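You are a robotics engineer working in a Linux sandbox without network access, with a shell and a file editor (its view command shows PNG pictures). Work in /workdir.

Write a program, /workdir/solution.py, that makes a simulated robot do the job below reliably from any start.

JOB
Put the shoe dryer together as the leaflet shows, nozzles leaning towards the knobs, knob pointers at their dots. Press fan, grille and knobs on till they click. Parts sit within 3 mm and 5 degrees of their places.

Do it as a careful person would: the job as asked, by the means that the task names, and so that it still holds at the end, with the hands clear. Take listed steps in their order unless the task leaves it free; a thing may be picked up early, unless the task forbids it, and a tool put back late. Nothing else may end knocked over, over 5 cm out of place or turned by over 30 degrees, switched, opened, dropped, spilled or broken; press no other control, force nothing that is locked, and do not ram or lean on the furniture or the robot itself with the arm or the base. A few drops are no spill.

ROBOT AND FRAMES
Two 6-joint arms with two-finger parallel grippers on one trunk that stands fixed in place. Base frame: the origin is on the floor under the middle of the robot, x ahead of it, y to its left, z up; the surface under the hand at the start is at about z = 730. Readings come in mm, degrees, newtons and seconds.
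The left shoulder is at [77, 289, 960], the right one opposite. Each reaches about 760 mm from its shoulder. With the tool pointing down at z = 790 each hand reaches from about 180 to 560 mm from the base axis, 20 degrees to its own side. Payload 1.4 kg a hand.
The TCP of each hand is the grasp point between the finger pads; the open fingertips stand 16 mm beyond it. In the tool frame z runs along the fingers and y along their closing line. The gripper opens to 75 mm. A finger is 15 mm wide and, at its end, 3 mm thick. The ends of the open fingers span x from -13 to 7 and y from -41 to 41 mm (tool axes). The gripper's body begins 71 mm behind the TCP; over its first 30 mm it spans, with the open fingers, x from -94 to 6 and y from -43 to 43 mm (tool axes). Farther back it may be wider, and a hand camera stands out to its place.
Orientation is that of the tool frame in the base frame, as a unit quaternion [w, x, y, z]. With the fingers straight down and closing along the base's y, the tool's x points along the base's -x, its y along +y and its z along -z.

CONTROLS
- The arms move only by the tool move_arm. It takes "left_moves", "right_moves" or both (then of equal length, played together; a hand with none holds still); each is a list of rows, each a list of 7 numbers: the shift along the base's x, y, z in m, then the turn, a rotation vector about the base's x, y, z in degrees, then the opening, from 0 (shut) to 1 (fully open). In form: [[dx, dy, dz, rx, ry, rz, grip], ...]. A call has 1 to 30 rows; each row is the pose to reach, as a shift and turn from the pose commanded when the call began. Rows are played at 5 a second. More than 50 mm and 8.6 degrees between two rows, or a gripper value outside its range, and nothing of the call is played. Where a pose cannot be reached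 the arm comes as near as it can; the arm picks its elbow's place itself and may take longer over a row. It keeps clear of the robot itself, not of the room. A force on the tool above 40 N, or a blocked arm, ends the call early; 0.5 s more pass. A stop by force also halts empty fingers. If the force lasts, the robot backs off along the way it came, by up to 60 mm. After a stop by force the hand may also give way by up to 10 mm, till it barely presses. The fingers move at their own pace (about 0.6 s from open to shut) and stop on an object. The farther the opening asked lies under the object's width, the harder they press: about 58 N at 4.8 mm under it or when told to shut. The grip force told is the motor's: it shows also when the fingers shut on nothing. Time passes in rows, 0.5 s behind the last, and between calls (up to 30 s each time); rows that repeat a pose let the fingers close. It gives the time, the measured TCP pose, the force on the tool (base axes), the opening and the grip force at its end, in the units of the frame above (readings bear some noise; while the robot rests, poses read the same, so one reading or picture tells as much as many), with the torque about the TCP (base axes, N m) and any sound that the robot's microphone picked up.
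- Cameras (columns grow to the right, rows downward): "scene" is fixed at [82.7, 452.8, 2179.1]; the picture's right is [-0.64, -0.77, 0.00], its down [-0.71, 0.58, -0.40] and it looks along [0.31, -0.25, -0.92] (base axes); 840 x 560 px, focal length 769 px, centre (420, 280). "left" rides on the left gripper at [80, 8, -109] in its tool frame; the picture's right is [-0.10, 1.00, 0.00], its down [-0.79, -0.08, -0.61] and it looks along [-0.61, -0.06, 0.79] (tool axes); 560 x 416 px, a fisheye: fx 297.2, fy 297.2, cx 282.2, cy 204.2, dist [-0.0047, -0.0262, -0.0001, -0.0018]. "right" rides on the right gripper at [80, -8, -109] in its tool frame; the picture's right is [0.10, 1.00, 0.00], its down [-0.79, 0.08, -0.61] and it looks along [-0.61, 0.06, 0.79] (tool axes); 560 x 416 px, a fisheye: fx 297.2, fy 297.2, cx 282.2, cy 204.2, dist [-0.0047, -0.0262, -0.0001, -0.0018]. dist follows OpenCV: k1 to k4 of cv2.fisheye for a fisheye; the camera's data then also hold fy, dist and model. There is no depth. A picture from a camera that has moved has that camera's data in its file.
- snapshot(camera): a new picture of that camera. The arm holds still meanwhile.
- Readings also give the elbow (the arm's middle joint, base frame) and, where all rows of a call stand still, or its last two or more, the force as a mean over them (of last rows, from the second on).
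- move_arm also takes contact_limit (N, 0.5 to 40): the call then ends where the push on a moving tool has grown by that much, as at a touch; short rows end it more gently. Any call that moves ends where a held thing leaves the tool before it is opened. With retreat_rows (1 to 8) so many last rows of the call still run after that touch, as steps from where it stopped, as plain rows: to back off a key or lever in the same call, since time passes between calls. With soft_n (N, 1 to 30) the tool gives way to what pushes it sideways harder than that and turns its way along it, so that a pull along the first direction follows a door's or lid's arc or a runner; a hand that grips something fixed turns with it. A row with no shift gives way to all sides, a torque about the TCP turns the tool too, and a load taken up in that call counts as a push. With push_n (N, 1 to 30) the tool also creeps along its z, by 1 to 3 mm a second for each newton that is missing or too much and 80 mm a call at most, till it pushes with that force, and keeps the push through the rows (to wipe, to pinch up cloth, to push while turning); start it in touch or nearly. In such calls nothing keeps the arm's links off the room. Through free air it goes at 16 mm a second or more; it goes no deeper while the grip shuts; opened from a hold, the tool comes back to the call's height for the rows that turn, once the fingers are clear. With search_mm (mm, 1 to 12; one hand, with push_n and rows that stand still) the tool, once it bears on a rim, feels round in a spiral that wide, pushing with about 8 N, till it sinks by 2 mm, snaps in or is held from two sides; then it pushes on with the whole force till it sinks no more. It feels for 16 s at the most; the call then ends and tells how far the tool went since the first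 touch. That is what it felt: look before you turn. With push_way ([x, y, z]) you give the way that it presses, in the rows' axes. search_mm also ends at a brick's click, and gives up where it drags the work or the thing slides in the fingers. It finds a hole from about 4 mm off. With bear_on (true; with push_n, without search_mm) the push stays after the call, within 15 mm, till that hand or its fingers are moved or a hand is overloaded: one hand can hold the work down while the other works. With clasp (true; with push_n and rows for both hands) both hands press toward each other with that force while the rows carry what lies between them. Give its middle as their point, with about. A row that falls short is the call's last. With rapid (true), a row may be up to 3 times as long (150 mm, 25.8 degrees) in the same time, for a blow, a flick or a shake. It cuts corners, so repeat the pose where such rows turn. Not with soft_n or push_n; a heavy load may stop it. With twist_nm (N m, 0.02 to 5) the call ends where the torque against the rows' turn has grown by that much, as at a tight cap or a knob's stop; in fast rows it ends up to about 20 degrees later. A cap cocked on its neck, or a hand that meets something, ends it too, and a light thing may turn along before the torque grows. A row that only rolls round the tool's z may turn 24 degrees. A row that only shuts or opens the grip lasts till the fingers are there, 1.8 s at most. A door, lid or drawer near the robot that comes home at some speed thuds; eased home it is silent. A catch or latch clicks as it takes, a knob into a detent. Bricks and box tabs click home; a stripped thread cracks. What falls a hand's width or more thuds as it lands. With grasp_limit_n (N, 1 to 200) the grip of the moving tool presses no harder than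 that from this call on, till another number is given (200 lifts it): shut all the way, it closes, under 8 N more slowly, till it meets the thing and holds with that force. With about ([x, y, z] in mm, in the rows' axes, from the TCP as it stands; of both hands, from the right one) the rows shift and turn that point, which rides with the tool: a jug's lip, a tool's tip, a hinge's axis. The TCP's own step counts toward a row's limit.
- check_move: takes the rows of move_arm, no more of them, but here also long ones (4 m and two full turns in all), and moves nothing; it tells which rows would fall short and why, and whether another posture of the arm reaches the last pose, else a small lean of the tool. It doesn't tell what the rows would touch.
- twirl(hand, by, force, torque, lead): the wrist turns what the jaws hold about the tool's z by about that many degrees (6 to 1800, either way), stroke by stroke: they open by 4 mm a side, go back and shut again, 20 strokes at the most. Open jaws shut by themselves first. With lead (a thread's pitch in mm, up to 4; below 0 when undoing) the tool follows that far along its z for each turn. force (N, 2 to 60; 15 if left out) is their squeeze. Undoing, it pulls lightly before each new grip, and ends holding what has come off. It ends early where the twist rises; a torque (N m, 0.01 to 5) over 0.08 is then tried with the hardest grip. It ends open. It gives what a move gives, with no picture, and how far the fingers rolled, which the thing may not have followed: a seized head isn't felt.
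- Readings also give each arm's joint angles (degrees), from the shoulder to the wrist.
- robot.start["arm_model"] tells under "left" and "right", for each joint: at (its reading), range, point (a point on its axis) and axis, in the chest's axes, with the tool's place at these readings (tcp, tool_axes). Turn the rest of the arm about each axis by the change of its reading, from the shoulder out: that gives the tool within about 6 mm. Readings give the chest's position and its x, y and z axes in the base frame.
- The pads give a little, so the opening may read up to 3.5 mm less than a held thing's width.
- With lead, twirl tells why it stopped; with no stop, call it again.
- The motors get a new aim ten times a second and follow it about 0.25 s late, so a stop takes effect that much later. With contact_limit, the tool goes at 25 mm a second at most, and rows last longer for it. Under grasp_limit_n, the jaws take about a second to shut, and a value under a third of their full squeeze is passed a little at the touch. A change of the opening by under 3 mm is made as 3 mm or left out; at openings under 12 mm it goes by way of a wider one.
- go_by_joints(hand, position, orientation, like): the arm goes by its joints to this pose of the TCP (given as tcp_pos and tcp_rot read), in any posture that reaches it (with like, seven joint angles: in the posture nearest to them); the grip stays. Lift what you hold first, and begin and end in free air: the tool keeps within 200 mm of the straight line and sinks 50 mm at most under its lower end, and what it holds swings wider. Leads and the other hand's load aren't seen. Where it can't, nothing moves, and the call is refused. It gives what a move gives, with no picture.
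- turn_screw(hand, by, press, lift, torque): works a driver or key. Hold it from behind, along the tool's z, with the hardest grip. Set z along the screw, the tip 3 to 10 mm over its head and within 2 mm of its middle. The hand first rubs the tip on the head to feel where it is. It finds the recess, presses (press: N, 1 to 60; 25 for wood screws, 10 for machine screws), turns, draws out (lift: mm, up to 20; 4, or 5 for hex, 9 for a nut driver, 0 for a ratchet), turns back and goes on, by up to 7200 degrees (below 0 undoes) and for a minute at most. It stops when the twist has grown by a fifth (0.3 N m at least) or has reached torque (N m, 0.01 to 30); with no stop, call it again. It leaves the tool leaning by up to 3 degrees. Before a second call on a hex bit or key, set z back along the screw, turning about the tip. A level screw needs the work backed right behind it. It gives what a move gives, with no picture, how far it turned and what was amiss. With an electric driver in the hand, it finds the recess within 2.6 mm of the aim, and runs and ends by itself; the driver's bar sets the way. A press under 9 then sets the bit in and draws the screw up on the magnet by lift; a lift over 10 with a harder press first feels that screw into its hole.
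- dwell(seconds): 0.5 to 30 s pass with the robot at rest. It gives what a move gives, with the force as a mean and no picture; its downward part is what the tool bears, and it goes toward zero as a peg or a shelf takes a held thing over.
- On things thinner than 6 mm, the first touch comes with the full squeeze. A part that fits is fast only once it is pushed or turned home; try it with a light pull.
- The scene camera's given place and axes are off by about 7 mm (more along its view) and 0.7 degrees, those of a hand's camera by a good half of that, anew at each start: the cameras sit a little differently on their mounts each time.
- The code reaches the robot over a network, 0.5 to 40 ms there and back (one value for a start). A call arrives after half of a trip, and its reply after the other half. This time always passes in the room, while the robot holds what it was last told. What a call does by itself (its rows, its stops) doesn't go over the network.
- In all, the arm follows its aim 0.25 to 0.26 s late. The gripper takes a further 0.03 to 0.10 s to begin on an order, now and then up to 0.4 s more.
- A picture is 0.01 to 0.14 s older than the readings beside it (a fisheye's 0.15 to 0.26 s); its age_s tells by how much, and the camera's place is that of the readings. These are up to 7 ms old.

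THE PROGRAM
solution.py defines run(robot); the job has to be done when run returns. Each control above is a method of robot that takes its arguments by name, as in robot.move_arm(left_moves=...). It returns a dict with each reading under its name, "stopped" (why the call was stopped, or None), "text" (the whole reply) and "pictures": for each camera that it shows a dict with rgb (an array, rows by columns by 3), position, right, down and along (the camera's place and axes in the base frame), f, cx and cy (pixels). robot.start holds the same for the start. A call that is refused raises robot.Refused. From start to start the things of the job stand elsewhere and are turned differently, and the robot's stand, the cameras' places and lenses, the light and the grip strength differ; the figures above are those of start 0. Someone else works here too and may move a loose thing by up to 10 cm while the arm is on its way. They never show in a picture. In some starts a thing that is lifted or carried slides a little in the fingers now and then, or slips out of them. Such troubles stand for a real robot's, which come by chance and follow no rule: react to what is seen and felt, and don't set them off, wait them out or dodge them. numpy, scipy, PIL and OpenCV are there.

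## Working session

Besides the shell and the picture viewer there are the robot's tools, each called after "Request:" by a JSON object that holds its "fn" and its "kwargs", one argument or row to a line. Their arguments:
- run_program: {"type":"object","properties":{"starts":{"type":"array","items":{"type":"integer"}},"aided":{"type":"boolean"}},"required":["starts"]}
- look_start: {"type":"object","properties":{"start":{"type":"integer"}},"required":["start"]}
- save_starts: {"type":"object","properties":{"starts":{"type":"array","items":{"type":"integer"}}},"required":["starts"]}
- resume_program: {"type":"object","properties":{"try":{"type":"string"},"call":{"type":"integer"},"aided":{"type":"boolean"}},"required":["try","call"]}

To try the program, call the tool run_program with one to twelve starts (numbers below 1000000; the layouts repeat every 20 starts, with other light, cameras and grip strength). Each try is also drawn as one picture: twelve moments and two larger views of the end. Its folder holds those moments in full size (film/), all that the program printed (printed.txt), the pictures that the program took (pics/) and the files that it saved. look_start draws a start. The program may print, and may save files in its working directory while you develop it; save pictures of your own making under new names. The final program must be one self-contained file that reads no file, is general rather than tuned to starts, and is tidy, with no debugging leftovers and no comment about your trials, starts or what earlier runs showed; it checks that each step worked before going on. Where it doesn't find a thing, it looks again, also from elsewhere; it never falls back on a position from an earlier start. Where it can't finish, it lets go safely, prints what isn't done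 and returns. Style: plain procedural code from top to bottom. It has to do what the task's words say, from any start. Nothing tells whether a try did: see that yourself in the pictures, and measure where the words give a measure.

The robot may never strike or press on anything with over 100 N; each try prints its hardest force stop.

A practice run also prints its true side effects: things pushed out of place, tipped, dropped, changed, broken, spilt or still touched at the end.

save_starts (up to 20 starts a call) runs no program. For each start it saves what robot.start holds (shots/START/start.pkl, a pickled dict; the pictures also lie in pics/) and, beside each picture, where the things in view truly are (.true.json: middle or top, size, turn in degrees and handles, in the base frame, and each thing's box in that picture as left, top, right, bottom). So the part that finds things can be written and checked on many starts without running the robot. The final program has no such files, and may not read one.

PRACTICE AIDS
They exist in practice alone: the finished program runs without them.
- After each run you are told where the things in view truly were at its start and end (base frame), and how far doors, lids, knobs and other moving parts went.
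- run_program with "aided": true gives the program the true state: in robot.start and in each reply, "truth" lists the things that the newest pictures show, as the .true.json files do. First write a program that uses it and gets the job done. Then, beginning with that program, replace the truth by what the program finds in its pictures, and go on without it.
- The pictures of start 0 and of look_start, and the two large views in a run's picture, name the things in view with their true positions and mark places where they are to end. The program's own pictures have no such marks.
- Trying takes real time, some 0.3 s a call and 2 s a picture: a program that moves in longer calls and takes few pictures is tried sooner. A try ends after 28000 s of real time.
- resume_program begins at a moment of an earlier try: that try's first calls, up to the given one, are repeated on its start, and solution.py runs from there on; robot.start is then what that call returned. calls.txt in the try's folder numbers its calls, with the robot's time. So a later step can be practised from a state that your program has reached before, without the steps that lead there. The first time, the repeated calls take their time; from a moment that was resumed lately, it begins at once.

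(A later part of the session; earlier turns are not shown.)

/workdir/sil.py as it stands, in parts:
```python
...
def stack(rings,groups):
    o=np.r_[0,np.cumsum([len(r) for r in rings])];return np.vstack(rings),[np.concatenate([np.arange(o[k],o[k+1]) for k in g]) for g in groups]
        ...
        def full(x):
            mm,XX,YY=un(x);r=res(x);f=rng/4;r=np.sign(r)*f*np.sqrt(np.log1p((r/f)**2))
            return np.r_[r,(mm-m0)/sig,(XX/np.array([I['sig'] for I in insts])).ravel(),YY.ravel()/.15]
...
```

```bash
mkdir -p /workdir/src; cd /workdir/src
cat > m1_geometry.py <<'EOF'
"""Put the shoe dryer together with two arms and their hand cameras.

Lengths are in mm, angles in degrees, poses are 4 x 4 matrices. All work is done in the kit frame:
its origin is the middle of the top of the dryer's base, x points away from the knobs, z up.
"""
import cv2
import numpy as np
from scipy.optimize import least_squares
from scipy.spatial.transform import Rotation

inv = np.linalg.inv
norm = np.linalg.norm
X, Y, Z = 0, 1, 2


# ---------------------------------------------------------------- geometry

def rot(axis, degrees):
    angle = np.radians(degrees)
    i, j = (axis + 1) % 3, (axis + 2) % 3
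    pose = np.zeros(np.shape(angle) + (4, 4)) + np.eye(4)
    pose[..., i, i] = pose[..., j, j] = np.cos(angle)
    pose[..., j, i], pose[..., i, j] = np.sin(angle), -np.sin(angle)
    return pose


def shift(x=0.0, y=0.0, z=0.0):
    pose = np.zeros(np.broadcast(x, y, z).shape + (4, 4)) + np.eye(4)
    pose[..., X, 3], pose[..., Y, 3], pose[..., Z, 3] = x, y, z
    return pose


def frame(axes, origin):
    pose = np.eye(4)
    pose[:3, :3], pose[:3, 3] = axes, origin
    return pose


def unit(vectors):
    return vectors / (norm(vectors, axis=-1, keepdims=True) + 1e-12)


def carry(pose, points):
    """Points given in a frame, expressed in the frame's parent."""
    return np.asarray(points) @ np.swapaxes(pose[..., :3, :3], -1, -2) + (
        pose[:3, 3] if pose.ndim == 2 else pose[..., None, :3, 3])


def nudge(pose, step):
    """The pose shifted by step[:3] and turned about its own origin by step[3:], in the parent's axes."""
    turn = cv2.Rodrigues(np.radians(np.asarray(step[3:], float)))[0]
    return frame(turn @ pose[:3, :3], pose[:3, 3] + step[:3])


def gap(start, end):
    """The step that nudges start into end; either may be a stack of poses."""
    turn = Rotation.from_matrix(end[..., :3, :3] @ np.swapaxes(start[..., :3, :3], -1, -2))
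    return np.concatenate([end[..., :3, 3] - start[..., :3, 3], np.degrees(turn.as_rotvec())], -1)


def angle_between(a, b):
    return np.degrees(np.arccos(np.clip(np.sum(unit(a) * unit(b), -1), -1, 1)))


def solid(x, y, half_x, half_y, bottom, top, corner=0.0):
    """An upright prism with rounded corners: (pose of its middle, half sizes, corner radius)."""
    return shift(x, y, (bottom + top) / 2), np.array([half_x, half_y, (top - bottom) / 2]), corner


def moved(pose, solids):
    return [(pose @ middle, half, corner) for middle, half, corner in solids]


def distance_to(body, points):
    """Signed distance of points from one solid."""
    middle, half, corner = body
    beyond = np.abs((points - middle[:3, 3]) @ middle[:3, :3]) - half + [corner, corner, 0]
    x, y, z = beyond[..., X], beyond[..., Y], beyond[..., Z]
    flat = np.hypot(np.maximum(x, 0), np.maximum(y, 0)) + np.minimum(np.maximum(x, y), 0) - corner
    return np.hypot(np.maximum(flat, 0), np.maximum(z, 0)) + np.minimum(np.maximum(flat, z), 0)


def hidden(eye, points, solids, grow=0.0):
    """Which points lie behind one of the solids, seen from the eye."""
    if not solids or not len(points):
        return np.zeros(len(points), bool)
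    into = inv(np.array([body[0] for body in solids]))
    half = np.array([body[1] - [0.2 * body[2], 0.2 * body[2], 0] for body in solids])[:, None] + grow
    start = carry(into, [eye])
    way = carry(into, points) - start + 1e-9
    low, high = (-half - start) / way, (half - start) / way
    enter, leave = np.minimum(low, high).max(-1), np.maximum(low, high).min(-1)
    return ((enter < leave) & (enter < 1) & (leave > 0)).any(0)


EOF
cat > m2_camera.py <<'EOF'
# ---------------------------------------------------------------- cameras

FINGER_Z = np.array([16, 0, -20, -40, -53.5, -68])
FINGER_FRONT = np.array([5.9, 6.3, 7.2, 7.4, 8.2, 5.0])
FINGER_BACK = np.array([-5.7, -19.6, -37.3, -56.4, -93, -88])
FINGER_INNER = np.array([0.1, 0.1, 1.3, 2.6, 2.0, 2.0])
FINGER_OUTER = np.array([3, 5, 10.3, 19, 23.8, 24])


def project(view, points):
    """Pixels of kit-frame points in a fisheye picture."""
    local = (points - view['pose'][:3, 3]) @ view['pose'][:3, :3]
    off_axis = np.hypot(local[..., X], local[..., Y]) + 1e-9
    angle = np.arctan2(off_axis, local[..., Z])
    k, square = view['dist'], np.minimum(angle, 1.3) ** 2
    scale = angle * (1 + square * (k[0] + square * (k[1] + square * (k[2] + square * k[3])))) / off_axis
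    return view['centre'] + view['focal'] * local[..., :2] * scale[..., None]


def sample(image, pixels):
    """Interpolated values of an image at pixels of any shape."""
    flat = pixels.reshape(-1, 2).astype(np.float32)
    width = min(max(len(flat), 1), 4096)
    grid = np.resize(flat, (-(-max(len(flat), 1) // width), width, 2))
    values = cv2.remap(image, grid, None, cv2.INTER_LINEAR)
    return values.reshape((-1,) + image.shape[2:])[:len(flat)].reshape(pixels.shape[:-1] + image.shape[2:])


def fill_hull(image, pixels, value=1):
    hull = cv2.convexHull(np.round(np.clip(pixels, -2000, 2000) * 8).astype(np.int32))
    cv2.fillConvexPoly(image, hull, value, shift=3)


def open_area(view, tool, width):
    """An image that is 1 where the picture shows the room, and 0 on the gripper and at the lens's rim."""
    height, columns = view['rgb'].shape[:2]
    covered = np.zeros((height, columns), np.uint8)
    for side in (1, -1):
        corners = np.array([[[x[k], side * (width / 2 + y[k]), FINGER_Z[k]] for x in (FINGER_FRONT, FINGER_BACK)
                             for y in (FINGER_INNER, FINGER_OUTER)] for k in range(len(FINGER_Z))])
        for k in range(len(corners) - 1):
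            fill_hull(covered, project(view, carry(tool, corners[k:k + 2].reshape(-1, 3))))
    plate = [[x, y, z] for x in (-94, -40, 8) for y in (-50, -25, 0, 25, 50) for z in (-53, -84)]
    fill_hull(covered, project(view, carry(tool, plate)))
    covered[int(0.84 * height):] = 1
    covered = cv2.dilate(covered, np.ones((9, 9), np.uint8))
    rows, cols = np.indices(covered.shape)
    covered[np.hypot(cols - view['centre'][0], rows - view['centre'][1]) > 0.98 * view['focal'][0]] = 1
    covered[:3], covered[:, :3], covered[:, -3:] = 1, 1, 1
    return (1 - covered).astype(np.float32)


def edge_geometry(view, points, tangents):
    """Pixels of edge points, the edge's normals in the picture, and the pixel shift along them per mm."""
    pixels = project(view, points)
    slopes = (project(view, points[:, None] + 0.1 * np.eye(3)) - pixels[:, None]) / 0.1
    along = unit(np.einsum('ni,nij->nj', tangents, slopes))
    normals = np.stack([along[:, 1], -along[:, 0]], 1)
    return pixels, normals, np.einsum('nij,nj->ni', slopes, normals)


def best_peak(strength, offsets, preference):
    """Sub-pixel place and height of the preferred local maximum in each row of strength."""
    before, middle, after = strength[:, :-2], strength[:, 1:-1], strength[:, 2:]
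    merit = middle * preference[..., 1:-1] * ((middle >= before) & (middle > after))
    pick = np.arange(len(merit)), merit.argmax(1)
    bend = np.minimum(before[pick] - 2 * middle[pick] + after[pick], -1e-6)
    fine = np.clip((before[pick] - after[pick]) / (2 * bend), -1, 1) * (offsets[1] - offsets[0])
    return offsets[1:-1][pick[1]] + fine, merit[pick]


def motion_rows(points, slopes, pivot):
    """How each edge point's pixel offset changes with a nudge about the pivot."""
    return np.hstack([slopes, np.radians(np.cross(points - pivot, slopes))])


def robust_step(rows, offsets, scale, prior, prior_step):
    """The nudge that best explains the offsets, pulled towards prior_step; also its information matrix."""
    step = np.zeros(6)
    for _ in range(4):
        weights = 1 / (1 + ((offsets - rows @ step) / scale) ** 2) / scale ** 2
        information = (rows.T * weights) @ rows / 6
        step = np.linalg.solve(information + prior, (rows.T * weights) @ offsets / 6 + prior @ prior_step)
    return step, information


def spread(mm, degrees):
    """Information matrix of a pose known to so many mm and degrees."""
    return np.diag(1 / np.concatenate([np.broadcast_to(mm, 3), np.broadcast_to(degrees, 3)]) ** 2)


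EOF
cat > m3_kit.py <<'EOF'
# ---------------------------------------------------------------- the base and its board

TABLE, BOARD = -70.0, -59.0
BASE_HALF = (85, 140)
WELL_X, WELL_RADIUS = 21, 38.7
SOCKETS = [(x, y) for x in (49, -49) for y in (98, -98)]
SLOTS = [(17, 58), (17, -58)]
SHAFTS = {'heat knob': (-57, 32), 'timer knob': (-57, -32)}
HOLDERS = [(x, y) for x in (-6, 79) for y in (195, 270, 345)] + [(x, y) for x in (-6, 89) for y in (-215, -340)]
HOLDER_TOP, HOLDER_OUTER, HOLDER_INNER = -38, (21.3, 25.3), (11.65, 15.66)
CRADLES = [(-106, 280.5), (-106, 345.7)]
CRADLE_TOP, CRADLE_OUTER, CRADLE_INNER = -46, (26.2, 14.5), (18.8, 6.6)
BOARD_MIDDLE, BOARD_HALF = (-35, 0), (160, 390)


def rectangle_edge(middle, half, z, count, brighter_outside):
    """Rows of (point, tangent) along a rectangle; the picture gets brighter to the tangent's left."""
    rows = []
    for way in np.array([[1, 0], [0, 1], [-1, 0], [0, -1]]):
        along = np.array([-way[1], way[0]])
        for t in (np.arange(count) + 0.5) / count * 2 - 1:
            x, y = middle + way * half + along * t * (np.array(half) - 3.5)
            rows.append([x, y, z, *(along if brighter_outside else -along), 0])
    return rows


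def circle_edge(middle, radius, count, brighter_outside):
    sense = 1 if brighter_outside else -1
    return [[middle[0] + radius * np.cos(t), middle[1] + radius * np.sin(t), 0, -sense * np.sin(t), sense * np.cos(t), 0]
            for t in np.arange(count) * 2 * np.pi / count]


def kit_edges():
    rows = circle_edge((WELL_X, 0), WELL_RADIUS, 32, True) + rectangle_edge(BOARD_MIDDLE, BOARD_HALF, BOARD, 24, False)
    for socket in SOCKETS:
        rows += rectangle_edge(socket, (11.15, 15.15), 0, 4, True)
    for slot in SLOTS:
        rows += rectangle_edge(slot, (18.2, 6.2), 0, 4, True)
    for x, y in SHAFTS.values():
        rows += circle_edge((x, y), 14.35, 16, False) + circle_edge((x, y), 16.5, 16, True)
        rows += circle_edge((x + 21, y), 2.3, 4, True)
    for places, top, outer, inner in ((HOLDERS, HOLDER_TOP, HOLDER_OUTER, HOLDER_INNER),
                                      (CRADLES, CRADLE_TOP, CRADLE_OUTER, CRADLE_INNER)):
        for place in places:
            rows += rectangle_edge(place, outer, top, 3, False) + rectangle_edge(place, inner, top, 3, True)
    return np.array(rows)


KIT_EDGES = kit_edges()
BASE = solid(0, 0, *BASE_HALF, BOARD, 0, 20)


def find_base(view):
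    """Camera pose from matching the pattern of the base's top in the picture, and the match's quality."""
    cell, size = 2.0, 170
    x, y = (np.indices((2 * size + 1, 2 * size + 1)) - size) * cell
    pixels = project(view, np.stack([x, y, 0 * x], -1))
    seen = sample(view['open'], pixels) > 0.99
    top = sample(view['rgb'].min(2), pixels)
    top = np.where(seen, top, np.percentile(top[seen], 75)).astype(np.float32)
    holes = [solid(*at, 11, 15, -9, 9) for at in SOCKETS] + [solid(*at, 18, 6, -9, 9) for at in SLOTS]
    holes.append(solid(WELL_X, 0, WELL_RADIUS, WELL_RADIUS, -9, 9, WELL_RADIUS))
    x, y = (np.indices((105, 161)) - np.array([52, 80])[:, None, None]) * cell
    best = -1, view['pose']
    for yaw in range(-12, 13, 3):
        for scale in (0.88, 0.94, 1, 1.06, 1.12):
            points = carry(rot(Z, -yaw), np.stack([x, y, 0 * x - 1], -1)) / scale
            pattern = (distance_to(BASE, points) < 0) & np.all([distance_to(hole, points) > 0 for hole in holes], 0)
            _, score, _, (column, row) = cv2.minMaxLoc(
                cv2.matchTemplate(top, pattern.astype(np.float32), cv2.TM_CCOEFF_NORMED))
            if score > best[0]:
                pose = rot(Z, -yaw) @ shift(-(row + 52 - size) * cell, -(column + 80 - size) * cell) @ view['pose']
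                pose[:3, 3] /= scale
                best = score, pose
    return best[1], best[0]


def fit_camera(view, reaches, screens):
    """Move the view's pose until the kit's edges fall on the picture's; gives information and edges matched."""
    start, prior = view['pose'], spread(15, 4)
    edges = KIT_EDGES[~hidden(start[:3, 3], KIT_EDGES[:, :3], screens, 2)]
    edges = edges[(edges[:, Z] == 0) | ~hidden(start[:3, 3], edges[:, :3], [BASE], 2)]
    for reach in reaches:
        pixels, normals, slopes = edge_geometry(view, edges[:, :3], edges[:, 3:])
        normals, slopes = -normals, -slopes
        offsets = np.arange(-reach - 1.25, reach + 1.3, 0.5)
        colours = sample(view['rgb'], pixels[:, None] + offsets[:, None] * normals[:, None])
        profile = np.where(edges[:, Z, None] == 0, colours.min(2), colours[..., 0])
        offsets = (offsets[3:] + offsets[:-3]) / 2
        found, strength = best_peak(profile[:, 3:] - profile[:, :-3], offsets, np.exp(-0.5 * (offsets / reach) ** 2))
        in_view = sample(view['open'], pixels) > 0.99
        use = in_view & (strength > 7)
        rows = -motion_rows(edges[use, :3], slopes[use], view['pose'][:3, 3])
        step, information = robust_step(rows, found[use], reach / 4, prior, gap(view['pose'], start))
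        view['pose'] = nudge(view['pose'], step)
    matched = int(np.sum(np.abs(found[use] - rows @ step) < 0.5))
    return information, matched, matched / max(in_view.sum(), 1)


EOF
cat > m4_arm.py <<'EOF'
# ---------------------------------------------------------------- the arms

SIDES = {'left': 1, 'right': -1}
JOINT_LOW = np.array([-148, -88, 2, -88, -88, -118.0])
JOINT_HIGH = np.array([148, 118, 175, 88, 88, 118.0])
COLUMN = (60, 300, 960)
SHOULDER, UPPER_ARM, FOREARM, ELBOW_BEND, WRIST = 20, 264, 252.24, 13.76, 74
TCP = np.array([44, 0, 166.3])
FULL_OPENING = 75
DOWN = rot(Y, 180)
CALIBRATION_SPREAD = np.array([200, 200, 8, 0.3, 0.3, 3] + [3.0] * 6 + [3.0] * 3 + [0.35] * 3)
MODEL_ERROR = inv(spread(0.6, 0.13))


def links(side, joints):
    """Poses of the elbow, the wrist's two joints and the TCP in the robot's frame."""
    a = np.moveaxis(np.asarray(joints, float), -1, 0)
    elbow = (shift(COLUMN[X], side * COLUMN[Y], COLUMN[Z]) @ rot(Z, a[0]) @ shift(x=SHOULDER)
             @ rot(Y, a[1]) @ shift(z=UPPER_ARM))
    wrist = elbow @ rot(Y, a[2] - ELBOW_BEND) @ shift(z=FOREARM)
    hand = wrist @ rot(Y, a[3] + ELBOW_BEND) @ shift(z=WRIST)
    return elbow, wrist, hand, hand @ rot(X, a[4]) @ rot(Z, a[5]) @ shift(*TCP)


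def tool_pose(arm, joints):
    """Where the tool truly is in the kit frame when the joints read so."""
    return arm['root'] @ links(arm['side'], joints + arm['offsets'])[-1]


def joints_for(arm, poses):
    """The joint readings that put the tool at these kit-frame poses; NaN where the arm is too short."""
    poses = inv(arm['root']) @ poses
    hand = poses[..., :3, 3] - poses[..., :3, :3] @ TCP - np.multiply(COLUMN, [1, arm['side'], 1])
    yaw = np.degrees(np.arctan2(hand[..., Y], hand[..., X]))
    local = rot(Z, -yaw) @ poses
    pitch = np.arctan2(local[..., X, Z], local[..., Z, Z]) % (2 * np.pi)
    swing = -np.degrees(np.arcsin(np.clip(local[..., Y, Z], -1, 1)))
    roll = np.degrees(np.arctan2(local[..., Y, X], local[..., Y, Y]))
    out = np.hypot(hand[..., X], hand[..., Y]) - SHOULDER - WRIST * np.sin(pitch)
    up = hand[..., Z] - WRIST * np.cos(pitch)
    cosine = (out ** 2 + up ** 2 - UPPER_ARM ** 2 - FOREARM ** 2) / (2 * UPPER_ARM * FOREARM)
    bend = np.arccos(np.where(np.abs(cosine) < 1, cosine, np.nan))
    lift = np.degrees(np.arctan2(out, up) - np.arctan2(FOREARM * np.sin(bend), UPPER_ARM + FOREARM * np.cos(bend)))
    elbow = np.degrees(bend) + ELBOW_BEND
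    return np.stack([yaw, lift, elbow, np.degrees(pitch) - lift - elbow, swing, roll], -1) - arm['offsets']


def joint_room(joints):
    """Degrees left to the nearest joint limit or to a stretched elbow; very negative out of reach."""
    low = np.maximum(JOINT_LOW, [-180, -180, ELBOW_BEND + 14, -180, -180, -180])
    return np.nan_to_num(np.minimum(joints - low, JOINT_HIGH - joints).min(-1), nan=-99)


def note_readings(world, reply):
    for arm in world['arms']:
        hand, side = arm['name'], arm['side']
        q = reply[hand + '_joint angles']
        w, x, y, z = reply[hand + '_tcp_rot']
        arm['joints'] = np.array([-side * q[0], q[1], q[3], q[4], -side * (q[5] - 90), -side * q[6]])
        arm['read'] = frame(Rotation.from_quat([x, y, z, w]).as_matrix(), reply[hand + '_tcp_pos'])
        arm['width'] = reply[hand + '_gripper_width']
        arm['force'] = np.array(reply[hand + '_ft_force'])
    return reply


def tool_now(arm):
    return tool_pose(arm, arm['joints']) @ inv(links(arm['side'], arm['joints'])[-1]) @ arm['read']


def camera_pose(picture):
    axes = np.transpose([picture['right'], picture['down'], picture['along']])
    return frame(Rotation.from_matrix(axes).as_matrix(), picture['position'])


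def set_calibration(arm, values):
    arm['calibration'] = values
    arm['root'] = inv(nudge(arm['kit guess'], values[:6]))
    arm['offsets'] = values[6:12]
    arm['mount'] = nudge(arm['given mount'], values[12:])


def new_world(robot):
    world = {'robot': robot, 'arms': [{'name': hand, 'side': side} for hand, side in SIDES.items()], 'parts': []}
    note_readings(world, robot.start)
    for arm in world['arms']:
        arm['given mount'] = inv(arm['read']) @ camera_pose(robot.start['pictures'][arm['name']])
        arm['kit guess'] = shift(470, 0, 730 - TABLE)
        arm['opening'], arm['sightings'], arm['held'] = FULL_OPENING, [], None
        set_calibration(arm, np.zeros(18))
    return world


def calibrate(arm):
    """Fit the arm's place, joint offsets and camera mount to the camera poses found from the kit's edges."""
    joints, rounding, seen, weights = (np.array(column) for column in zip(*arm['sightings'][-60:]))

    def misfit(values):
        set_calibration(arm, values)
        errors = np.einsum('nij,nj->ni', weights, gap(tool_pose(arm, joints) @ rounding @ arm['mount'], seen))
        errors /= (1 + np.sum(errors ** 2, 1, keepdims=True) / 25) ** 0.25
        return np.concatenate([errors.ravel(), values / CALIBRATION_SPREAD])

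    set_calibration(arm, least_squares(misfit, arm['calibration'], x_scale=CALIBRATION_SPREAD, max_nfev=20).x)


def play(world, arm, joint_path, **options):
    """Send the arm through these joint readings, one row each."""
    poses = links(arm['side'], joint_path)[-1]
    return play_steps(world, arm, gap(links(arm['side'], arm['joints'])[-1], poses), **options)


def play_steps(world, arm, steps, **options):
    rows = [[*(step[:3] / 1000), *step[3:], arm['opening'] / FULL_OPENING] for step in np.asarray(steps, float)]
    options[arm['name'] + '_moves'] = np.round(rows, 6).tolist()
    return note_readings(world, world['robot'].move_arm(**options))


def follow(world, arm, waypoints, pace=1.0, **options):
    """Go through joint waypoints, easing in and out. True if nothing stopped the arm."""
    corners = np.vstack([arm['joints'], waypoints])
    fine = np.vstack([corners[:1]] + [np.linspace(a, b, 41)[1:] for a, b in zip(corners, corners[1:])])
    poses = links(arm['side'], fine)[-1]
    steps = gap(poses[:-1], poses[1:])
    effort = np.max([norm(steps[:, :3], axis=1) / 42, norm(steps[:, 3:], axis=1) / 7.5,
                     np.abs(np.diff(fine, axis=0)).max(1) / 9], 0)
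    covered = np.concatenate([[0], np.cumsum(effort + 1e-9)]) / pace
    count = int(covered[-1] + 2)
    speeds = np.minimum(np.minimum(np.arange(count) + 1.0, np.arange(count, 0, -1.0) - 0.3), 2)
    marks = np.cumsum(speeds) / speeds.sum() * covered[-1]
    path = np.transpose([np.interp(marks, covered, fine[:, k]) for k in range(6)])
    rows = links(arm['side'], np.vstack([path, path[-1:]]))[-1]
    start = poses[0]
    for first in range(0, len(rows), 30):
        if play_steps(world, arm, gap(start, rows[first:first + 30]), **options)['stopped']:
            return False
        start = rows[min(first + 29, len(rows) - 1)]
    return True


def set_opening(world, arm, opening, **options):
    arm['opening'] = float(np.clip(opening, 0, FULL_OPENING))
    return play_steps(world, arm, np.zeros((2, 6)), **options)


def take_view(world, arm):
    """A picture from the arm's camera, posed by the arm's calibration."""
    picture = world['robot'].snapshot(camera=arm['name'])['pictures'][arm['name']]
    rounding = inv(links(arm['side'], arm['joints'])[-1]) @ camera_pose(picture) @ inv(arm['given mount'])
    tool = tool_pose(arm, arm['joints']) @ rounding
    view = {'rgb': cv2.GaussianBlur(picture['rgb'].astype(np.float32), (0, 0), 0.6), 'pose': tool @ arm['mount'],
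            'focal': np.array([picture['f'], picture['fy']]), 'centre': np.array([picture['cx'], picture['cy']]),
            'dist': picture['dist'], 'joints': arm['joints'], 'rounding': rounding}
    view['open'] = open_area(view, tool, arm['width'])
    return view


def anchor(arm, view, reaches, screens):
    """Fit the view to the kit's edges and, if they match, learn from it. True if they did."""
    expected = view['pose']
    information, matched, share = fit_camera(view, reaches, screens)
    if matched < 40 or share < 0.4:
        view['pose'] = expected
        return False
    weights = np.linalg.cholesky(inv(inv(information + spread(15, 4)) + MODEL_ERROR)).T
    arm['sightings'].append((view['joints'], view['rounding'], view['pose'], weights))
    calibrate(arm)
    expected = tool_pose(arm, view['joints']) @ view['rounding'] @ arm['mount']
    step = np.linalg.solve(information + inv(MODEL_ERROR), information @ gap(expected, view['pose']))
    view['pose'] = nudge(expected, step)
    return True


EOF
cat > /workdir/dev.py <<'EOF'
"""load src modules into one namespace for offline work"""
import glob,sys,pickle,time,json
import numpy as np
np.set_printoptions(precision=2,suppress=True,linewidth=170)
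for _f in sorted(glob.glob('/workdir/src/m*.py')):
    exec(compile(open(_f).read(),_f,'exec'))
def mont(ims,cols,out,scale=1,labels=None):
    ims=[cv2.resize(i,None,fx=scale,fy=scale,interpolation=cv2.INTER_CUBIC if scale>1 else cv2.INTER_AREA) if scale!=1 else i.copy() for i in ims]
    H=max(i.shape[0] for i in ims);W=max(i.shape[1] for i in ims)
    rows=(len(ims)+cols-1)//cols;M=np.zeros((rows*H,cols*W,3),np.uint8)
    for k,i in enumerate(ims):
        y,x=k//cols*H,k%cols*W;M[y:y+i.shape[0],x:x+i.shape[1]]=i
        if labels is not None: cv2.putText(M,str(labels[k]),(x+4,y+14),0,0.45,(0,255,255),1)
    cv2.imwrite(out,M)
def bgr(v):return np.ascontiguousarray(np.clip(v['rgb'],0,255).astype(np.uint8)[...,::-1])
EOF
cd /workdir; cat > t1.py <<'EOF'
from dev import *
log,pics=pickle.load(open('runs/006_start5/log.pkl','rb'));st=pickle.load(open('shots/5/start.pkl','rb'))
class R:
    start=st
    def snapshot(s,camera):return {'pictures':{camera:s.p}}
r=R();w=new_world(r);ims=[]
a=np.array([10,30,80,60,15,40.]);arm=w['arms'][0];print(joints_for(arm,tool_pose(arm,a)))
for i,p in enumerate(pics):
    if p['cam']=='scene' or p['tag'] in('grip','other'):continue
    r.p=p;note_readings(w,p['r']);arm=w['arms'][p['cam']=='right'];t=time.time()
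    v=take_view(w,arm);e=v['pose'];sc=0
    if p['tag']=='cal':v['pose'],sc=find_base(v)
    v2=dict(v);_,n,sh=fit_camera(v2,[8,5,3,2,1.5] if p['tag']=='cal' else [4,2,1.5],[])
    ok=anchor(arm,v,[8,5,3,2,1.5] if p['tag']=='cal' else [4,2,1.5],[])
    if i<45:print(i,p['tag'],round(sc,2),n,round(sh,2),ok,gap(e,v['pose']),round(time.time()-t,2))
    if i in(1,14,31,33):im=bgr(v);im[v['open']==0]//=np.uint8(2);im[(v['open']==0),2]+=np.uint8(60);ims.append(im)
for arm in w['arms']:print(arm['calibration'])
mont(ims,2,'tmp/a.png')
EOF
python3 t1.py
```

```text
[10. 30. 80. 60. 15. 40.]
1 cal 0.67 364 0.93 True [ 54.63 -32.33  -4.4    0.4   -3.86  -1.94] 0.34
2 cal 0.68 197 0.94 True [ 1.31  7.6  -0.29 -0.65 -0.31  0.09] 0.32
3 cal 0.55 134 0.91 True [-2.61  0.37 -0.76  0.27  0.1   0.32] 0.32
4 cal 0.7 309 0.85 True [ 1.46  0.08  1.07  0.32 -0.37 -0.12] 0.31
5 cal 0.77 342 0.82 True [-0.48 -1.99 -0.08 -0.04 -0.15 -0.21] 0.31
12 cal 0.71 310 0.91 True [ 75.81 -36.4   -3.06   0.26   0.42  -0.51] 0.31
13 cal 0.65 198 0.93 True [-4.8   1.01 -1.16  0.09 -0.34 -0.03] 0.31
14 cal 0.66 186 0.93 True [-1.85  0.25 -0.81 -0.42 -0.6   0.48] 0.31
15 cal 0.52 121 0.92 True [-0.45 -0.   -0.45  0.25  0.24 -0.51] 0.32
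16 cal 0.78 434 0.92 True [ 0.36 -0.14  0.29 -0.4  -0.05  0.1 ] 0.31
17 cal 0.69 238 0.82 True [ 0.04 -0.46  0.64  0.16 -0.    0.2 ] 0.31
30 nozzle 0 76 0.69 True [ 0.07  0.18 -0.02  0.11 -0.3  -0.03] 0.04
31 nozzle 0 241 0.8 True [-0.15  0.4   0.38  0.2   0.01  0.18] 0.04
32 nozzle 0 194 0.53 True [-1.38  0.83  0.1   0.11 -0.11 -0.15] 0.04
33 nozzle 0 90 0.62 True [ 0.91 -0.61  0.34  0.23 -0.08 -0.13] 0.03
34 nozzle 0 267 0.76 True [-0.72  1.28  0.09 -0.04 -0.03  0.05] 0.04
35 nozzle 0 207 0.73 True [ 0.5  -1.62  0.27  0.4  -0.37 -0.08] 0.04
36 lying 0 2 0.5 False [0. 0. 0. 0. 0. 0.] 0.01
37 lying 0 62 0.33 False [0. 0. 0. 0. 0. 0.] 0.01
38 lying 0 55 0.58 True [-0.7  -0.51 -0.16  0.03  0.07  0.02] 0.04
39 lying 0 66 0.64 True [-0.4  -0.05  0.49 -0.05  0.13 -0.01] 0.04
40 fan 0 54 0.58 True [ 1.71  1.24 -0.18  0.1  -0.18  0.01] 0.04
41 fan 0 126 0.39 False [0. 0. 0. 0. 0. 0.] 0.01
42 fan 0 234 0.53 True [ 0.29  0.12  0.07  0.35 -0.14  0.16] 0.04
43 fan 0 118 0.86 True [ 0.3   0.52 -0.17  0.1  -0.33  0.14] 0.04
44 fan 0 109 0.69 True [ 1.11 -0.54  0.22  0.19 -0.3  -0.06] 0.04
[-76.06  39.71  -2.4   -0.1    0.88  -0.03   0.05   0.39   0.43  -0.03   0.53   0.56  -3.25   1.39   1.74   0.1    0.    -0.05]
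[-58.23  38.12  -0.88   0.09   0.84  -0.41   0.28   0.59  -0.69  -2.27   1.98   2.2    5.89  -2.72  -5.27  -0.02  -0.21   0.1 ]
```

View /workdir/tmp/a.png

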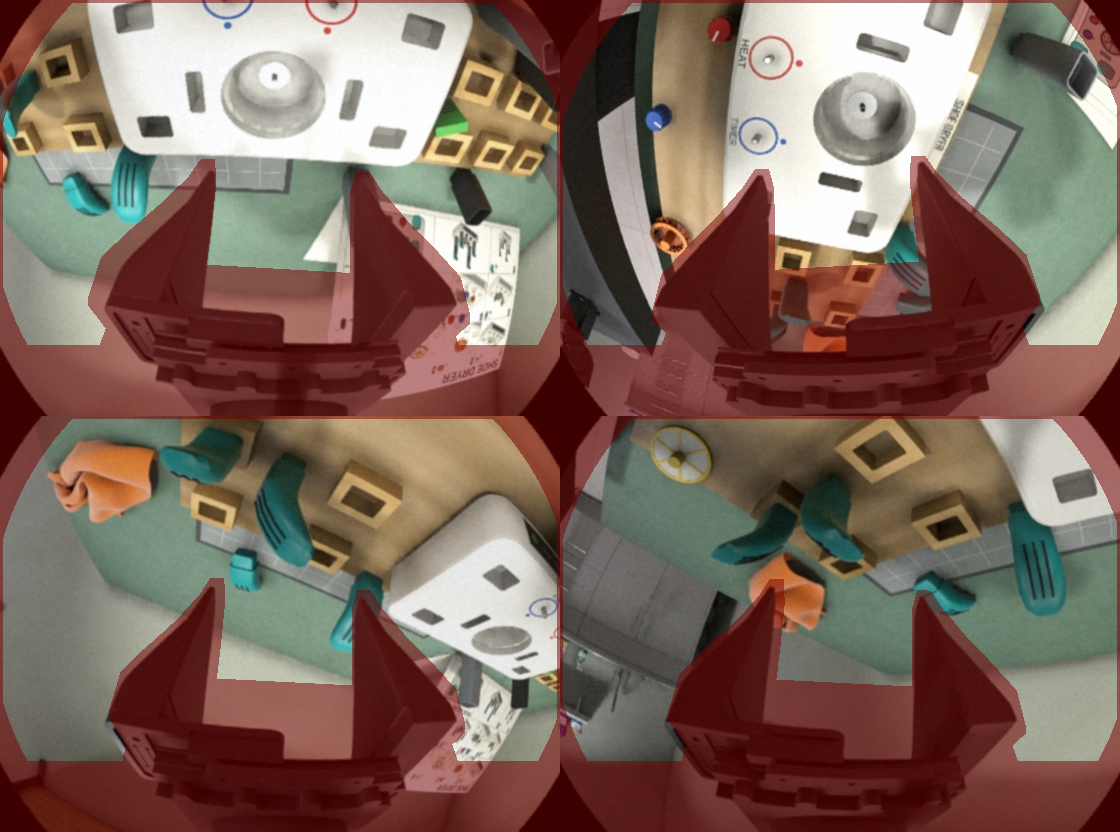

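```bash
cd /workdir; cat shape3.py; cat kin3.py; python3 - <<'EOF'
import json,glob,numpy as np
P=[]
for s in range(20):
    L={}
    for f in glob.glob(f'shots/{s}/pics/*.true.json'):
        for t in json.load(open(f))['things']:L[(t['name'],tuple(t['centre']))]=t
    print(s,len(L),sorted(set(t['name'] for t in L.values())-{'long duct','short duct','dryer nozzle','charcoal cartridge','heat knob','timer knob','fan wheel','dust filter'}),end='; ')
EOF
```

```text
from sil import *
pics,K,masks=pickle.load(open('tmp/cal6.pkl','rb'))
for i in(37,75,74,36):
    p=pics[i];print(i,(inv(tcp(p['r'],p['cam']))@campose(p))[:3,3],joints(p['r'],p['cam']))
ZS=[16,0,-20,-40,-57]
def fing(m,p):
    w=p['w'];R=[]
    for s in(1,-1):
        for k in range(5):
            xf,xb,yi,tf,tb=m[5*k:5*k+5];z=ZS[k] if k<4 else m[25]
            R.append(np.array([[xf,s*(w/2+yi),z],[xb,s*(w/2+yi),z],[xb,s*(w/2+tb),z],[xf,s*(w/2+tf),z]]))
        xf,xb,yi,tf,tb=m[20:25]
        R.append(np.array([[m[27],s*(w/2+yi),m[26]],[-88,s*(w/2+yi),m[26]],[-88,s*(w/2+m[28]),m[26]],[m[27],s*(w/2+m[28]),m[26]]]))
    R.append(np.array([[x,y,z] for x in(-94,6) for y in(-43,43) for z in(-68,-84)]))
    return *stack(R,[(k+o,k+o+1) for o in(0,6) for k in range(5)]+[(12,)]),[]
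m0=[5,-9,0,3,3, 6,-17,0,7,6, 7,-30,.5,13,11, 8,-52,1,19,18, 9,-88,2,24,24, -57,-68,9,24]
sig=[.3,3,.1,.3,1]+[2,5,1,3,3]*4+[3,3,3,3]
def dark(p):return cv2.GaussianBlur((p['rgb'].max(2)<85).astype(np.float32),(0,0),.7)
I=[]
for h,ids in(('right',range(6,12)),('left',range(18,24))):
    vs=[]
    for i in ids:
        p=dict(pics[i]);p['w']=p['r'][h+'_gripper_width'];T=tcp(p['r'],h);p['C']=inv(T)@campose(p);mk=np.zeros((416,560),bool);mk[305:]=1;vs.append((p,mk,dark(p)))
    print([v[0]['w'] for v in vs])
    I.append(dict(T=np.eye(4),sig=[2,2,2,.4,.4,.4],views=vs))
vs=[]
for i in range(24,30):
    p=dict(pics[i]);p['w']=75;p['C']=inv(p['T']['right'])@p['C'];mk=np.zeros((416,560),bool);mk[88:]=1;vs.append((p,mk,dark(p)))
I.append(dict(T=np.eye(4),sig=[8,8,8,1,1,1],views=vs))
m,_=fitshape(fing,m0,sig,I,rngs=(12,9,6,4,3,2,1.5),show=18)
print(m[:25].reshape(5,5))
from ba2 import *
log,pics=pickle.load(open('runs/005_start9/log.pkl','rb'));Cs,m,good,x0=pickle.load(open('tmp/kin2.pkl','rb'))
def grav(h,a):
    def U(a):
        T,L=fk(h,a,True);return (1.5*(L[0][2]+L[1][2])/2+1.2*(L[1][2]*.4+L[2][2]*.6)+.4*L[3][2]+.9*(T@[-30,0,-100,1])[2])*9.81e-3
    return np.array([(U(a+np.eye(6)[j]*.01)-U(a))/np.radians(.01) for j in range(6)])
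dirs={}
for i in good:
    p=pics[i];h=p['cam'];k=[j for j,l in enumerate(log) if l[3]['time']==p['r']['time']][0]
    dirs[i]=np.sign(joints(p['r'],h)-joints(log[k-1][3],h))
for h in SIDE:
  g=[i for i in good if pics[i]['cam']==h];A={i:joints(pics[i]['r'],h) for i in g};Gv={i:grav(h,A[i]) for i in g}
  for name,feats in [('offs',[]),('grav',['g']),('sign g',['s']),('dir',['d']),('gain',['a']),('grav+dir',['g','d']),('grav+sign',['g','s']),('geo',['geo']),('all',['g','s','d','a','geo'])]:
    def res(x):
        out=[]
        for i in g:
            p=pics[i];a=A[i];o=x[6:12].copy();F={'g':Gv[i],'s':np.tanh(Gv[i]/.05),'d':dirs[i],'a':(a-[0,40,70,50,0,0])/50,'geo':np.zeros(6)}
            for j,f in enumerate(feats):o=o+x[18+6*j:24+6*j]*F[f]
            T=fk(h,a+o)
            if 'geo' in feats:
                e=x[-6:];L=fk(h,a+o,True)[1];T[:3,3]+=e[0]*(L[1]-L[0])/264+e[1]*(L[2]-L[1])/252+e[2]*(L[3]-L[2])/74+rz(a[0])@[e[3],e[4],0]
            E=inv(inv(pose(Rot.from_rotvec(np.radians(x[3:6])).as_matrix(),x[:3]))@T@inv(fk(h,a))@campose(p)@delta(x[12:18]))@Cs[i]
            out.append(np.r_[E[:3,3],np.degrees(Rot.from_matrix(E[:3,:3]).as_rotvec())*3])
        return np.concatenate(out+[x[3:6]*[10,10,.1],x[6:]*.05])
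    x=np.zeros(18+6*len(feats));x[:3]=x0[:3];r=least_squares(res,x,loss='soft_l1',f_scale=.5)
    print(h,name,r.fun[:6*len(g)].reshape(-1,6).std(0),r.x[18:] if name!='offs' else r.x)
0 16 []; 1 16 []; 2 16 []; 3 16 ['fan grille']; 4 16 []; 5 16 []; 6 16 []; 7 16 []; 8 16 []; 9 16 []; 10 16 []; 11 16 []; 12 16 []; 13 16 []; 14 16 []; 15 16 []; 16 16 []; 17 16 []; 18 16 []; 19 16 []; 
```

```bash
cd /workdir/src
cat > m6_travel.py <<'EOF'
# ---------------------------------------------------------------- keeping clear and getting about

HAND_SPHERES = np.array([[x, y, -70, 16] for x in (-81, -56, -31, -7) for y in (-31, -10, 10, 31)]
                        + [[-44, 0, -105, 34], [-44, 0, -135, 36], [-44, 0, -168, 55], [81, 0, -121, 29]]
                        + [[x, 0, -122, 19] for x in (0, 25, 50)], float)
LIFTS = (0, 8, 18, 32)
AIM = unit(np.array([-0.3, 0, 0.95]))


def gripper_spheres(opening):
    """Rows of (x, y, z, radius) that cover the gripper in its tool frame."""
    rows = []
    for z in (14.5, 9, 3, -4, -12, -21, -32, -45, -58):
        front, back, inner, outer = (np.interp(-z, -FINGER_Z, sizes)
                                     for sizes in (FINGER_FRONT, FINGER_BACK, FINGER_INNER, FINGER_OUTER))
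        radius = (outer - inner) / 2
        for x in np.linspace(back + radius, front - radius, int((front - back) / (5 + radius)) + 2):
            rows += [[x, side * (opening / 2 + inner + radius), z, radius] for side in (1, -1)]
    return np.vstack([rows, HAND_SPHERES])


def sphere_clearance(poses, spheres, solids, enough=40):
    """Least room between the spheres, carried by each pose, and the solids."""
    middle = (spheres[:, :3].max(0) + spheres[:, :3].min(0)) / 2
    span = np.max(norm(spheres[:, :3] - middle, axis=1) + spheres[:, 3])
    centres, hubs = carry(poses, spheres[:, :3]), carry(poses, [middle])[:, 0]
    room = np.full(len(poses), float(enough))
    for body in solids:
        near = np.flatnonzero(distance_to(body, hubs) - span < np.maximum(room, 0) - 1e9 * (room < -8))
        if len(near):
            room[near] = np.minimum(room[near], np.min(distance_to(body, centres[near]) - spheres[:, 3], 1))
    return room


def arm_clearance(arm, joints, spheres, solids):
    """Least room of the gripper's spheres and the forearm, for each set of joint readings."""
    elbow, wrist, _, tool = (arm['root'] @ link for link in links(arm['side'], joints + arm['offsets']))
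    forearm = np.array([[0, 0, -back, 50] for back in (0, 50, 100, 150)], float)
    return np.minimum(sphere_clearance(tool, spheres, solids), sphere_clearance(wrist, forearm, solids))


def fixtures():
    """The table, the board and what is fixed to it."""
    solids = [solid(0, 0, 2000, 2000, TABLE - 300, TABLE), solid(*BOARD_MIDDLE, *BOARD_HALF, TABLE, BOARD), BASE]
    solids += [solid(*at, *HOLDER_OUTER, BOARD, HOLDER_TOP) for at in HOLDERS]
    return solids + [solid(*at, *CRADLE_OUTER, BOARD, CRADLE_TOP) for at in CRADLES]


def robot_shelf(arm):
    return moved(arm['root'] @ rot(Z, arm['offsets'][0] / 2), [solid(0, 0, 165, 440, 840, 885)])


def obstacles(world, arm, without=()):
    solids = fixtures() + robot_shelf(arm) + world['zones']
    for part in world['parts']:
        if part['pose'] is not None and part is not arm['held'] and not any(part is other for other in without):
            solids += moved(part['pose'], SHAPES[part['kind']]['solids'])
    return solids


def load_spheres(arm):
    """The gripper's spheres as it is now, with those of the part it holds."""
    spheres = gripper_spheres(arm['width'])
    if arm['held'] is None:
        return spheres
    load = SHAPES[arm['held']['kind']]['spheres']
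    return np.vstack([spheres, np.column_stack([carry(arm['in hand'], load[:, :3]), load[:, 3]])])


def travel(world, arm, goal, margin=14):
    """Take the arm to the goal joint readings along a free way. True if it got there."""
    solids, spheres, start = obstacles(world, arm), load_spheres(arm), arm['joints']
    ends = tool_pose(arm, np.array([start, goal]))[:, :3, 3]
    at_ends = arm_clearance(arm, np.array([start, goal]), spheres, solids)
    known = {}

    def is_free(a, b):
        key = a.tobytes() + b.tobytes()
        if key not in known:
            path = np.linspace(a, b, int(np.abs(b - a) @ [1, 1, 0.8, 0.5, 0.4, 0.3] / 1.2) + 2)
            away = norm(tool_pose(arm, path)[:, None, :3, 3] - ends, axis=2)
            needed = np.minimum(margin, np.min(at_ends - 1.5 + 0.12 * away, 1))
            known[key] = np.all(arm_clearance(arm, path, spheres, solids) > needed)
        return known[key]

    raised = [[end - [0, lift, 0, 0, 0, 0] for lift in LIFTS] for end in (start, goal)]
    routes = sorted(([start, a, b, goal] for a in raised[0] for b in raised[1]), key=lambda r: -r[1][1] - r[2][1])
    for wide in np.repeat([8, 16, 30], 40):
        a, b = (np.clip(end + world['random'].normal([0, -wide, 0, 0, 0, 0], wide), JOINT_LOW + 3, JOINT_HIGH - 3)
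                for end in (start, goal))
        routes.append([start, a, b, goal])
    for route in routes:
        if is_free(*route[:2]) and is_free(*route[2:]) and is_free(*route[1:3]):
            return follow(world, arm, route[1:], pace=1.0 if arm['held'] is None else 0.8)
    return False


def park(world, arm):
    """Get an arm out of the way, beside its shoulder."""
    goal = np.array([40.0 * arm['side'], 0, 95, 80, 0, 0])
    return np.abs(arm['joints'] - goal).max() < 3 or travel(world, arm, goal)


def use_arm(world, arm):
    for other in world['arms']:
        if other is not arm:
            park(world, other)


def viewpoints(world, arm, targets, distances, count):
    """Random free postures from which the arm's camera is aimed at one of the targets."""
    random = world['random']
    aimed = rot(Y, np.degrees(np.arctan2(-AIM[X], AIM[Z]))) @ shift(*-arm['mount'][:3, 3])
    poses = (shift(*targets[random.integers(len(targets), size=count)].T) @ rot(Z, random.uniform(0, 360, count))
             @ rot(Y, 180 - 58 * np.sqrt(random.random(count))) @ rot(Z, random.uniform(0, 360, count))
             @ shift(z=-random.uniform(*distances, count)) @ aimed)
    joints = joints_for(arm, poses)
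    joints = joints[joint_room(joints) > 6]
    joints = joints[(np.abs(joints[:, 0] - 10 * arm['side']) < 65) & (np.abs(joints[:, 4]) < 60)]
    return joints[arm_clearance(arm, joints, load_spheres(arm), obstacles(world, arm)) > 20]


def choose_views(world, arms, points, distances, count, earlier=(), without=()):
    """Postures (arm, joints) that together show the points from near and from many sides."""
    choices = [(arm, joints) for arm in arms for joints in viewpoints(world, arm, points, distances, 2500)[:250]]
    if not choices:
        return []
    screens = obstacles(world, arms[0], without)[2:]
    cameras = np.array([tool_pose(arm, joints) @ arm['mount'] for arm, joints in choices] + list(earlier))
    local = carry(inv(cameras), points)
    across, down = (np.degrees(np.arctan2(local[..., k], np.hypot(local[..., 1 - k], local[..., Z]))) for k in (X, Y))
    seen = (local[..., Z] > 0) & (np.hypot(across, 1.2 * down) < 47) & (down > -35) & (down < 0.6 * np.abs(across) - 9)
    for k, camera in enumerate(cameras):
        seen[k, seen[k]] = ~hidden(camera[:3, 3], points[seen[k]], screens)
    rays = cameras[:, None, :3, 3] - points
    worth = seen * np.minimum(distances[0] / norm(rays, axis=2), 1) * np.minimum(unit(rays)[..., Z] / 0.7, 1)
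    novelty, need = np.full(seen.shape, 45.0), np.ones(len(points))
    picked = list(range(len(choices), len(cameras)))
    for turn in range(len(earlier) + count):
        if turn == len(picked):
            gain = (worth * novelty * need).sum(1)[:len(choices)]
            effort = [np.abs(joints - arm['joints']).max() for arm, joints in choices]
            picked.append(int(np.argmax(gain / (1 + np.array(effort) / 900))))
        k = picked[turn]
        novelty = np.where(seen[k], np.minimum(novelty, angle_between(rays, rays[k])), novelty)
        need *= 1 - 0.5 * worth[k]
    return [choices[k] for k in dict.fromkeys(picked[len(earlier):])]


def in_short_order(choices):
    """The postures arm by arm, each followed by its nearest."""
    ordered, waiting = [], list(choices)
    while waiting:
        arm, joints = ordered[-1] if ordered else (waiting[0][0], waiting[0][0]['joints'])
        costs = [np.abs(j - joints).max() if a is arm else 999 + np.abs(j - a['joints']).max() for a, j in waiting]
        ordered.append(waiting.pop(int(np.argmin(costs))))
    return ordered


def look(world, arm):
    view = take_view(world, arm)
    anchor(arm, view, (4, 2.5, 1.5), obstacles(world, arm)[3 + len(HOLDERS) + len(CRADLES):])
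    return view


def look_from(world, choices):
    views = []
    for arm, joints in in_short_order(choices):
        use_arm(world, arm)
        if travel(world, arm, joints):
            views.append(look(world, arm))
    return views


def find_kit(world, arm):
    """Calibrate an arm against the base from a ring of postures above it. True if the base was found."""
    use_arm(world, arm)
    for x, y in ((0, 0), (0, 130), (0, -130), (110, 0), (-110, 0)):
        joints = joints_for(arm, shift(x - 70, y, 190) @ rot(Y, -12) @ DOWN)
        if joint_room(joints) > 2 and follow(world, arm, [joints]):
            view = take_view(world, arm)
            view['pose'], quality = find_base(view)
            if quality > 0.45 and anchor(arm, view, (8, 5, 3, 2, 1.5), []):
                break
    else:
        return False
    points = np.array([[x, y, 0.0] for x in (-60, 0, 60) for y in (-100, 0, 100)])
    for _, joints in in_short_order(choose_views(world, [arm], points, (230, 300), 6, [view['pose']])):
        if travel(world, arm, joints, margin=30):
            view = take_view(world, arm)
            pose, quality = find_base(view)
            view['pose'] = pose if quality > 0.45 else view['pose']
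            anchor(arm, view, (8, 5, 3, 2, 1.5), [])
    return len(arm['sightings']) >= 4


EOF
python3 - <<'EOF'
import re
s=open('/workdir/src/m4_arm.py').read()
s=s.replace("""for hand, side in SIDES.items()], 'parts': []}""","""for hand, side in SIDES.items()], 'parts': [],
             'zones': [], 'random': np.random.default_rng(0)}""")
open('/workdir/src/m4_arm.py','w').write(s)
EOF
cat > /workdir/rec.py <<'EOF'
"""dev: recording proxy for the robot"""
import pickle,time,cv2,numpy as np
class Rec:
    def __init__(s,robot):
        s.r=robot;s.start=robot.start;s.Refused=robot.Refused;s.log=[('start',{},robot.start)]
    def __getattr__(s,n):
        f=getattr(s.r,n)
        def g(**kw):
            r=f(**kw);s.log.append((n,kw,r));return r
        return g
    def save(s,**extra):pickle.dump(dict(log=s.log,**extra),open('log.pkl','wb'))
EOF
cat > /workdir/solution.py <<'EOF'
import sys
sys.path.insert(0,'/workdir')
from dev import *
from rec import Rec
def run(robot):
    t=time.time();r=Rec(robot);w=new_world(r)
    w['zones']=[solid(0,0,600,900,TABLE,50),solid(470,330,300,300,TABLE,330)]
    L,Rr=w['arms'];views=[]
    for arm in w['arms']:
        follow(w,arm,[np.array([40.0*arm['side'],0,95,80,0,0])])
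    for arm in w['arms']:
        if arm is Rr: Rr['kit guess']=inv(L['root']);set_calibration(Rr,Rr['calibration'])
        ok=find_kit(w,arm);print(ok,len(arm['sightings']),arm['calibration'],round(time.time()-t))
        arm['ncal']=len(r.log)
    for arm in w['arms']:set_opening(w,arm,0)
    pts=np.array([[x,y,-40.] for x in range(-190,300,40) for y in range(-440,441,40) if not(abs(x)<85 and abs(y)<140)])
    ch=choose_views(w,w['arms'],pts+[0,0,95],(200,300),16,without=()) if 0 else None
    z=w['zones'];import dev
    ob=dev.obstacles
    def ob2(world,arm,without=()):
        s=ob(world,arm,without)
        return s if without==() else [b for b in s if not any(b is q for q in z)]
    dev.obstacles=ob2
    ch=choose_views(w,w['arms'],pts,(280,380),18,without=[None]);print('chosen',len(ch),round(time.time()-t))
    views=look_from(w,ch[::-1])
    for arm in w['arms']:park(w,arm)
    r.snapshot(camera='scene')
    for v in views:v['rgb']=v['rgb'].round().astype(np.uint8);v['open']=v['open'].astype(np.uint8)
    r.save(views=views,arms=w['arms']);print(len(views),round(time.time()-t),r.log[-2][2]['time'])
EOF
```

```text
(no output)
```

Request:
{"fn": "run_program", "kwargs": {
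  "starts": [0],
  "aided": true
}}

```text
start 0: the program ran to its end; ended at 83 s after 52 calls; force stops 0; side effects: none; picture: runs/007_start0/film.png
truly, at the start (base frame, mm): long duct middle [598.0, 379.0, 792.0], turned 178.0 degrees; dryer nozzle middle [701.0, -236.0, 749.0], turned -166.0 degrees; long duct middle [715.0, 108.0, 749.0], turned -178.0 degrees; dryer nozzle middle [533.0, -356.0, 784.0], turned -2.0 degrees; long duct middle [703.0, 57.0, 744.0], turned 63.0 degrees; dryer nozzle middle [451.0, -279.0, 784.0], turned -48.0 degrees; long duct middle [455.0, 334.0, 792.0], turned 98.0 degrees; dryer nozzle middle [466.0, -380.0, 784.0], turned 73.0 degrees; short duct middle [407.0, 231.0, 780.0], turned -44.0 degrees; charcoal cartridge middle [528.0, 337.0, 763.0], turned 179.0 degrees; short duct middle [311.0, 204.0, 780.0], turned -8.0 degrees; charcoal cartridge middle [633.0, 200.0, 752.0], turned -10.0 degrees; dust filter middle [353.0, -364.0, 748.0], turned 118.0 degrees; heat knob middle [340.0, 93.0, 750.0], turned -178.0 degrees; timer knob middle [332.0, -90.0, 750.0], turned 112.0 degrees; fan wheel middle [338.0, -236.0, 753.0], turned 59.0 degrees
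truly, at the end (base frame, mm): long duct middle [598.0, 379.0, 792.0], turned 178.0 degrees; dryer nozzle middle [701.0, -236.0, 749.0], turned -166.0 degrees; long duct middle [715.0, 108.0, 749.0], turned -178.0 degrees; dryer nozzle middle [533.0, -356.0, 784.0], turned -2.0 degrees; long duct middle [703.0, 57.0, 744.0], turned 63.0 degrees; dryer nozzle middle [451.0, -279.0, 784.0], turned -48.0 degrees; long duct middle [455.0, 334.0, 792.0], turned 98.0 degrees; dryer nozzle middle [466.0, -380.0, 784.0], turned 73.0 degrees; short duct middle [407.0, 231.0, 780.0], turned -44.0 degrees; charcoal cartridge middle [528.0, 337.0, 763.0], turned 179.0 degrees; short duct middle [311.0, 204.0, 780.0], turned -8.0 degrees; charcoal cartridge middle [633.0, 200.0, 752.0], turned -10.0 degrees; dust filter middle [353.0, -364.0, 748.0], turned 118.0 degrees; heat knob middle [340.0, 93.0, 750.0], turned -178.0 degrees; timer knob middle [332.0, -90.0, 750.0], turned 112.0 degrees; fan wheel middle [338.0, -236.0, 753.0], turned 59.0 degrees
False 2 [ 40.53 -13.4   -2.94  -0.07   0.    -0.85   0.82   0.52  -0.81  -0.61   1.91  -0.58   1.04  -0.54   0.05   0.02   0.02   0.01] 4
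False 2 [ 1.97 -5.7  -0.86  0.29  0.19  1.11 -1.1   1.25 -1.29  0.15  1.03 -4.52  1.58 -4.01 -0.44 -0.03 -0.43  0.05] 8
chosen 18 9
17 34 82.9
```

```bash
cd /workdir; cat > t2.py <<'EOF'
from dev import *
d=pickle.load(open(sys.argv[1]+'/log.pkl','rb'))
V=d['views']
ims=[bgr(v) for v in V]
for v,im in zip(V,ims):
    for u in project(v,KIT_EDGES[:,:3]):cv2.circle(im,(int(u[0]+.5),int(u[1]+.5)),1,(255,0,255),-1)
mont([i[:350] for i in ims],4,'tmp/a.png',.7,[str(v['pose'][:3,3].round()) for v in V])
for a in d['arms']:print(len(a['sightings']),a['calibration'])
EOF
python3 t2.py runs/007_start0
```

```text
2 [ 40.53 -13.4   -2.94  -0.07   0.    -0.85   0.82   0.52  -0.81  -0.61   1.91  -0.58   1.04  -0.54   0.05   0.02   0.02   0.01]
2 [ 1.97 -5.7  -0.86  0.29  0.19  1.11 -1.1   1.25 -1.29  0.15  1.03 -4.52  1.58 -4.01 -0.44 -0.03 -0.43  0.05]
```

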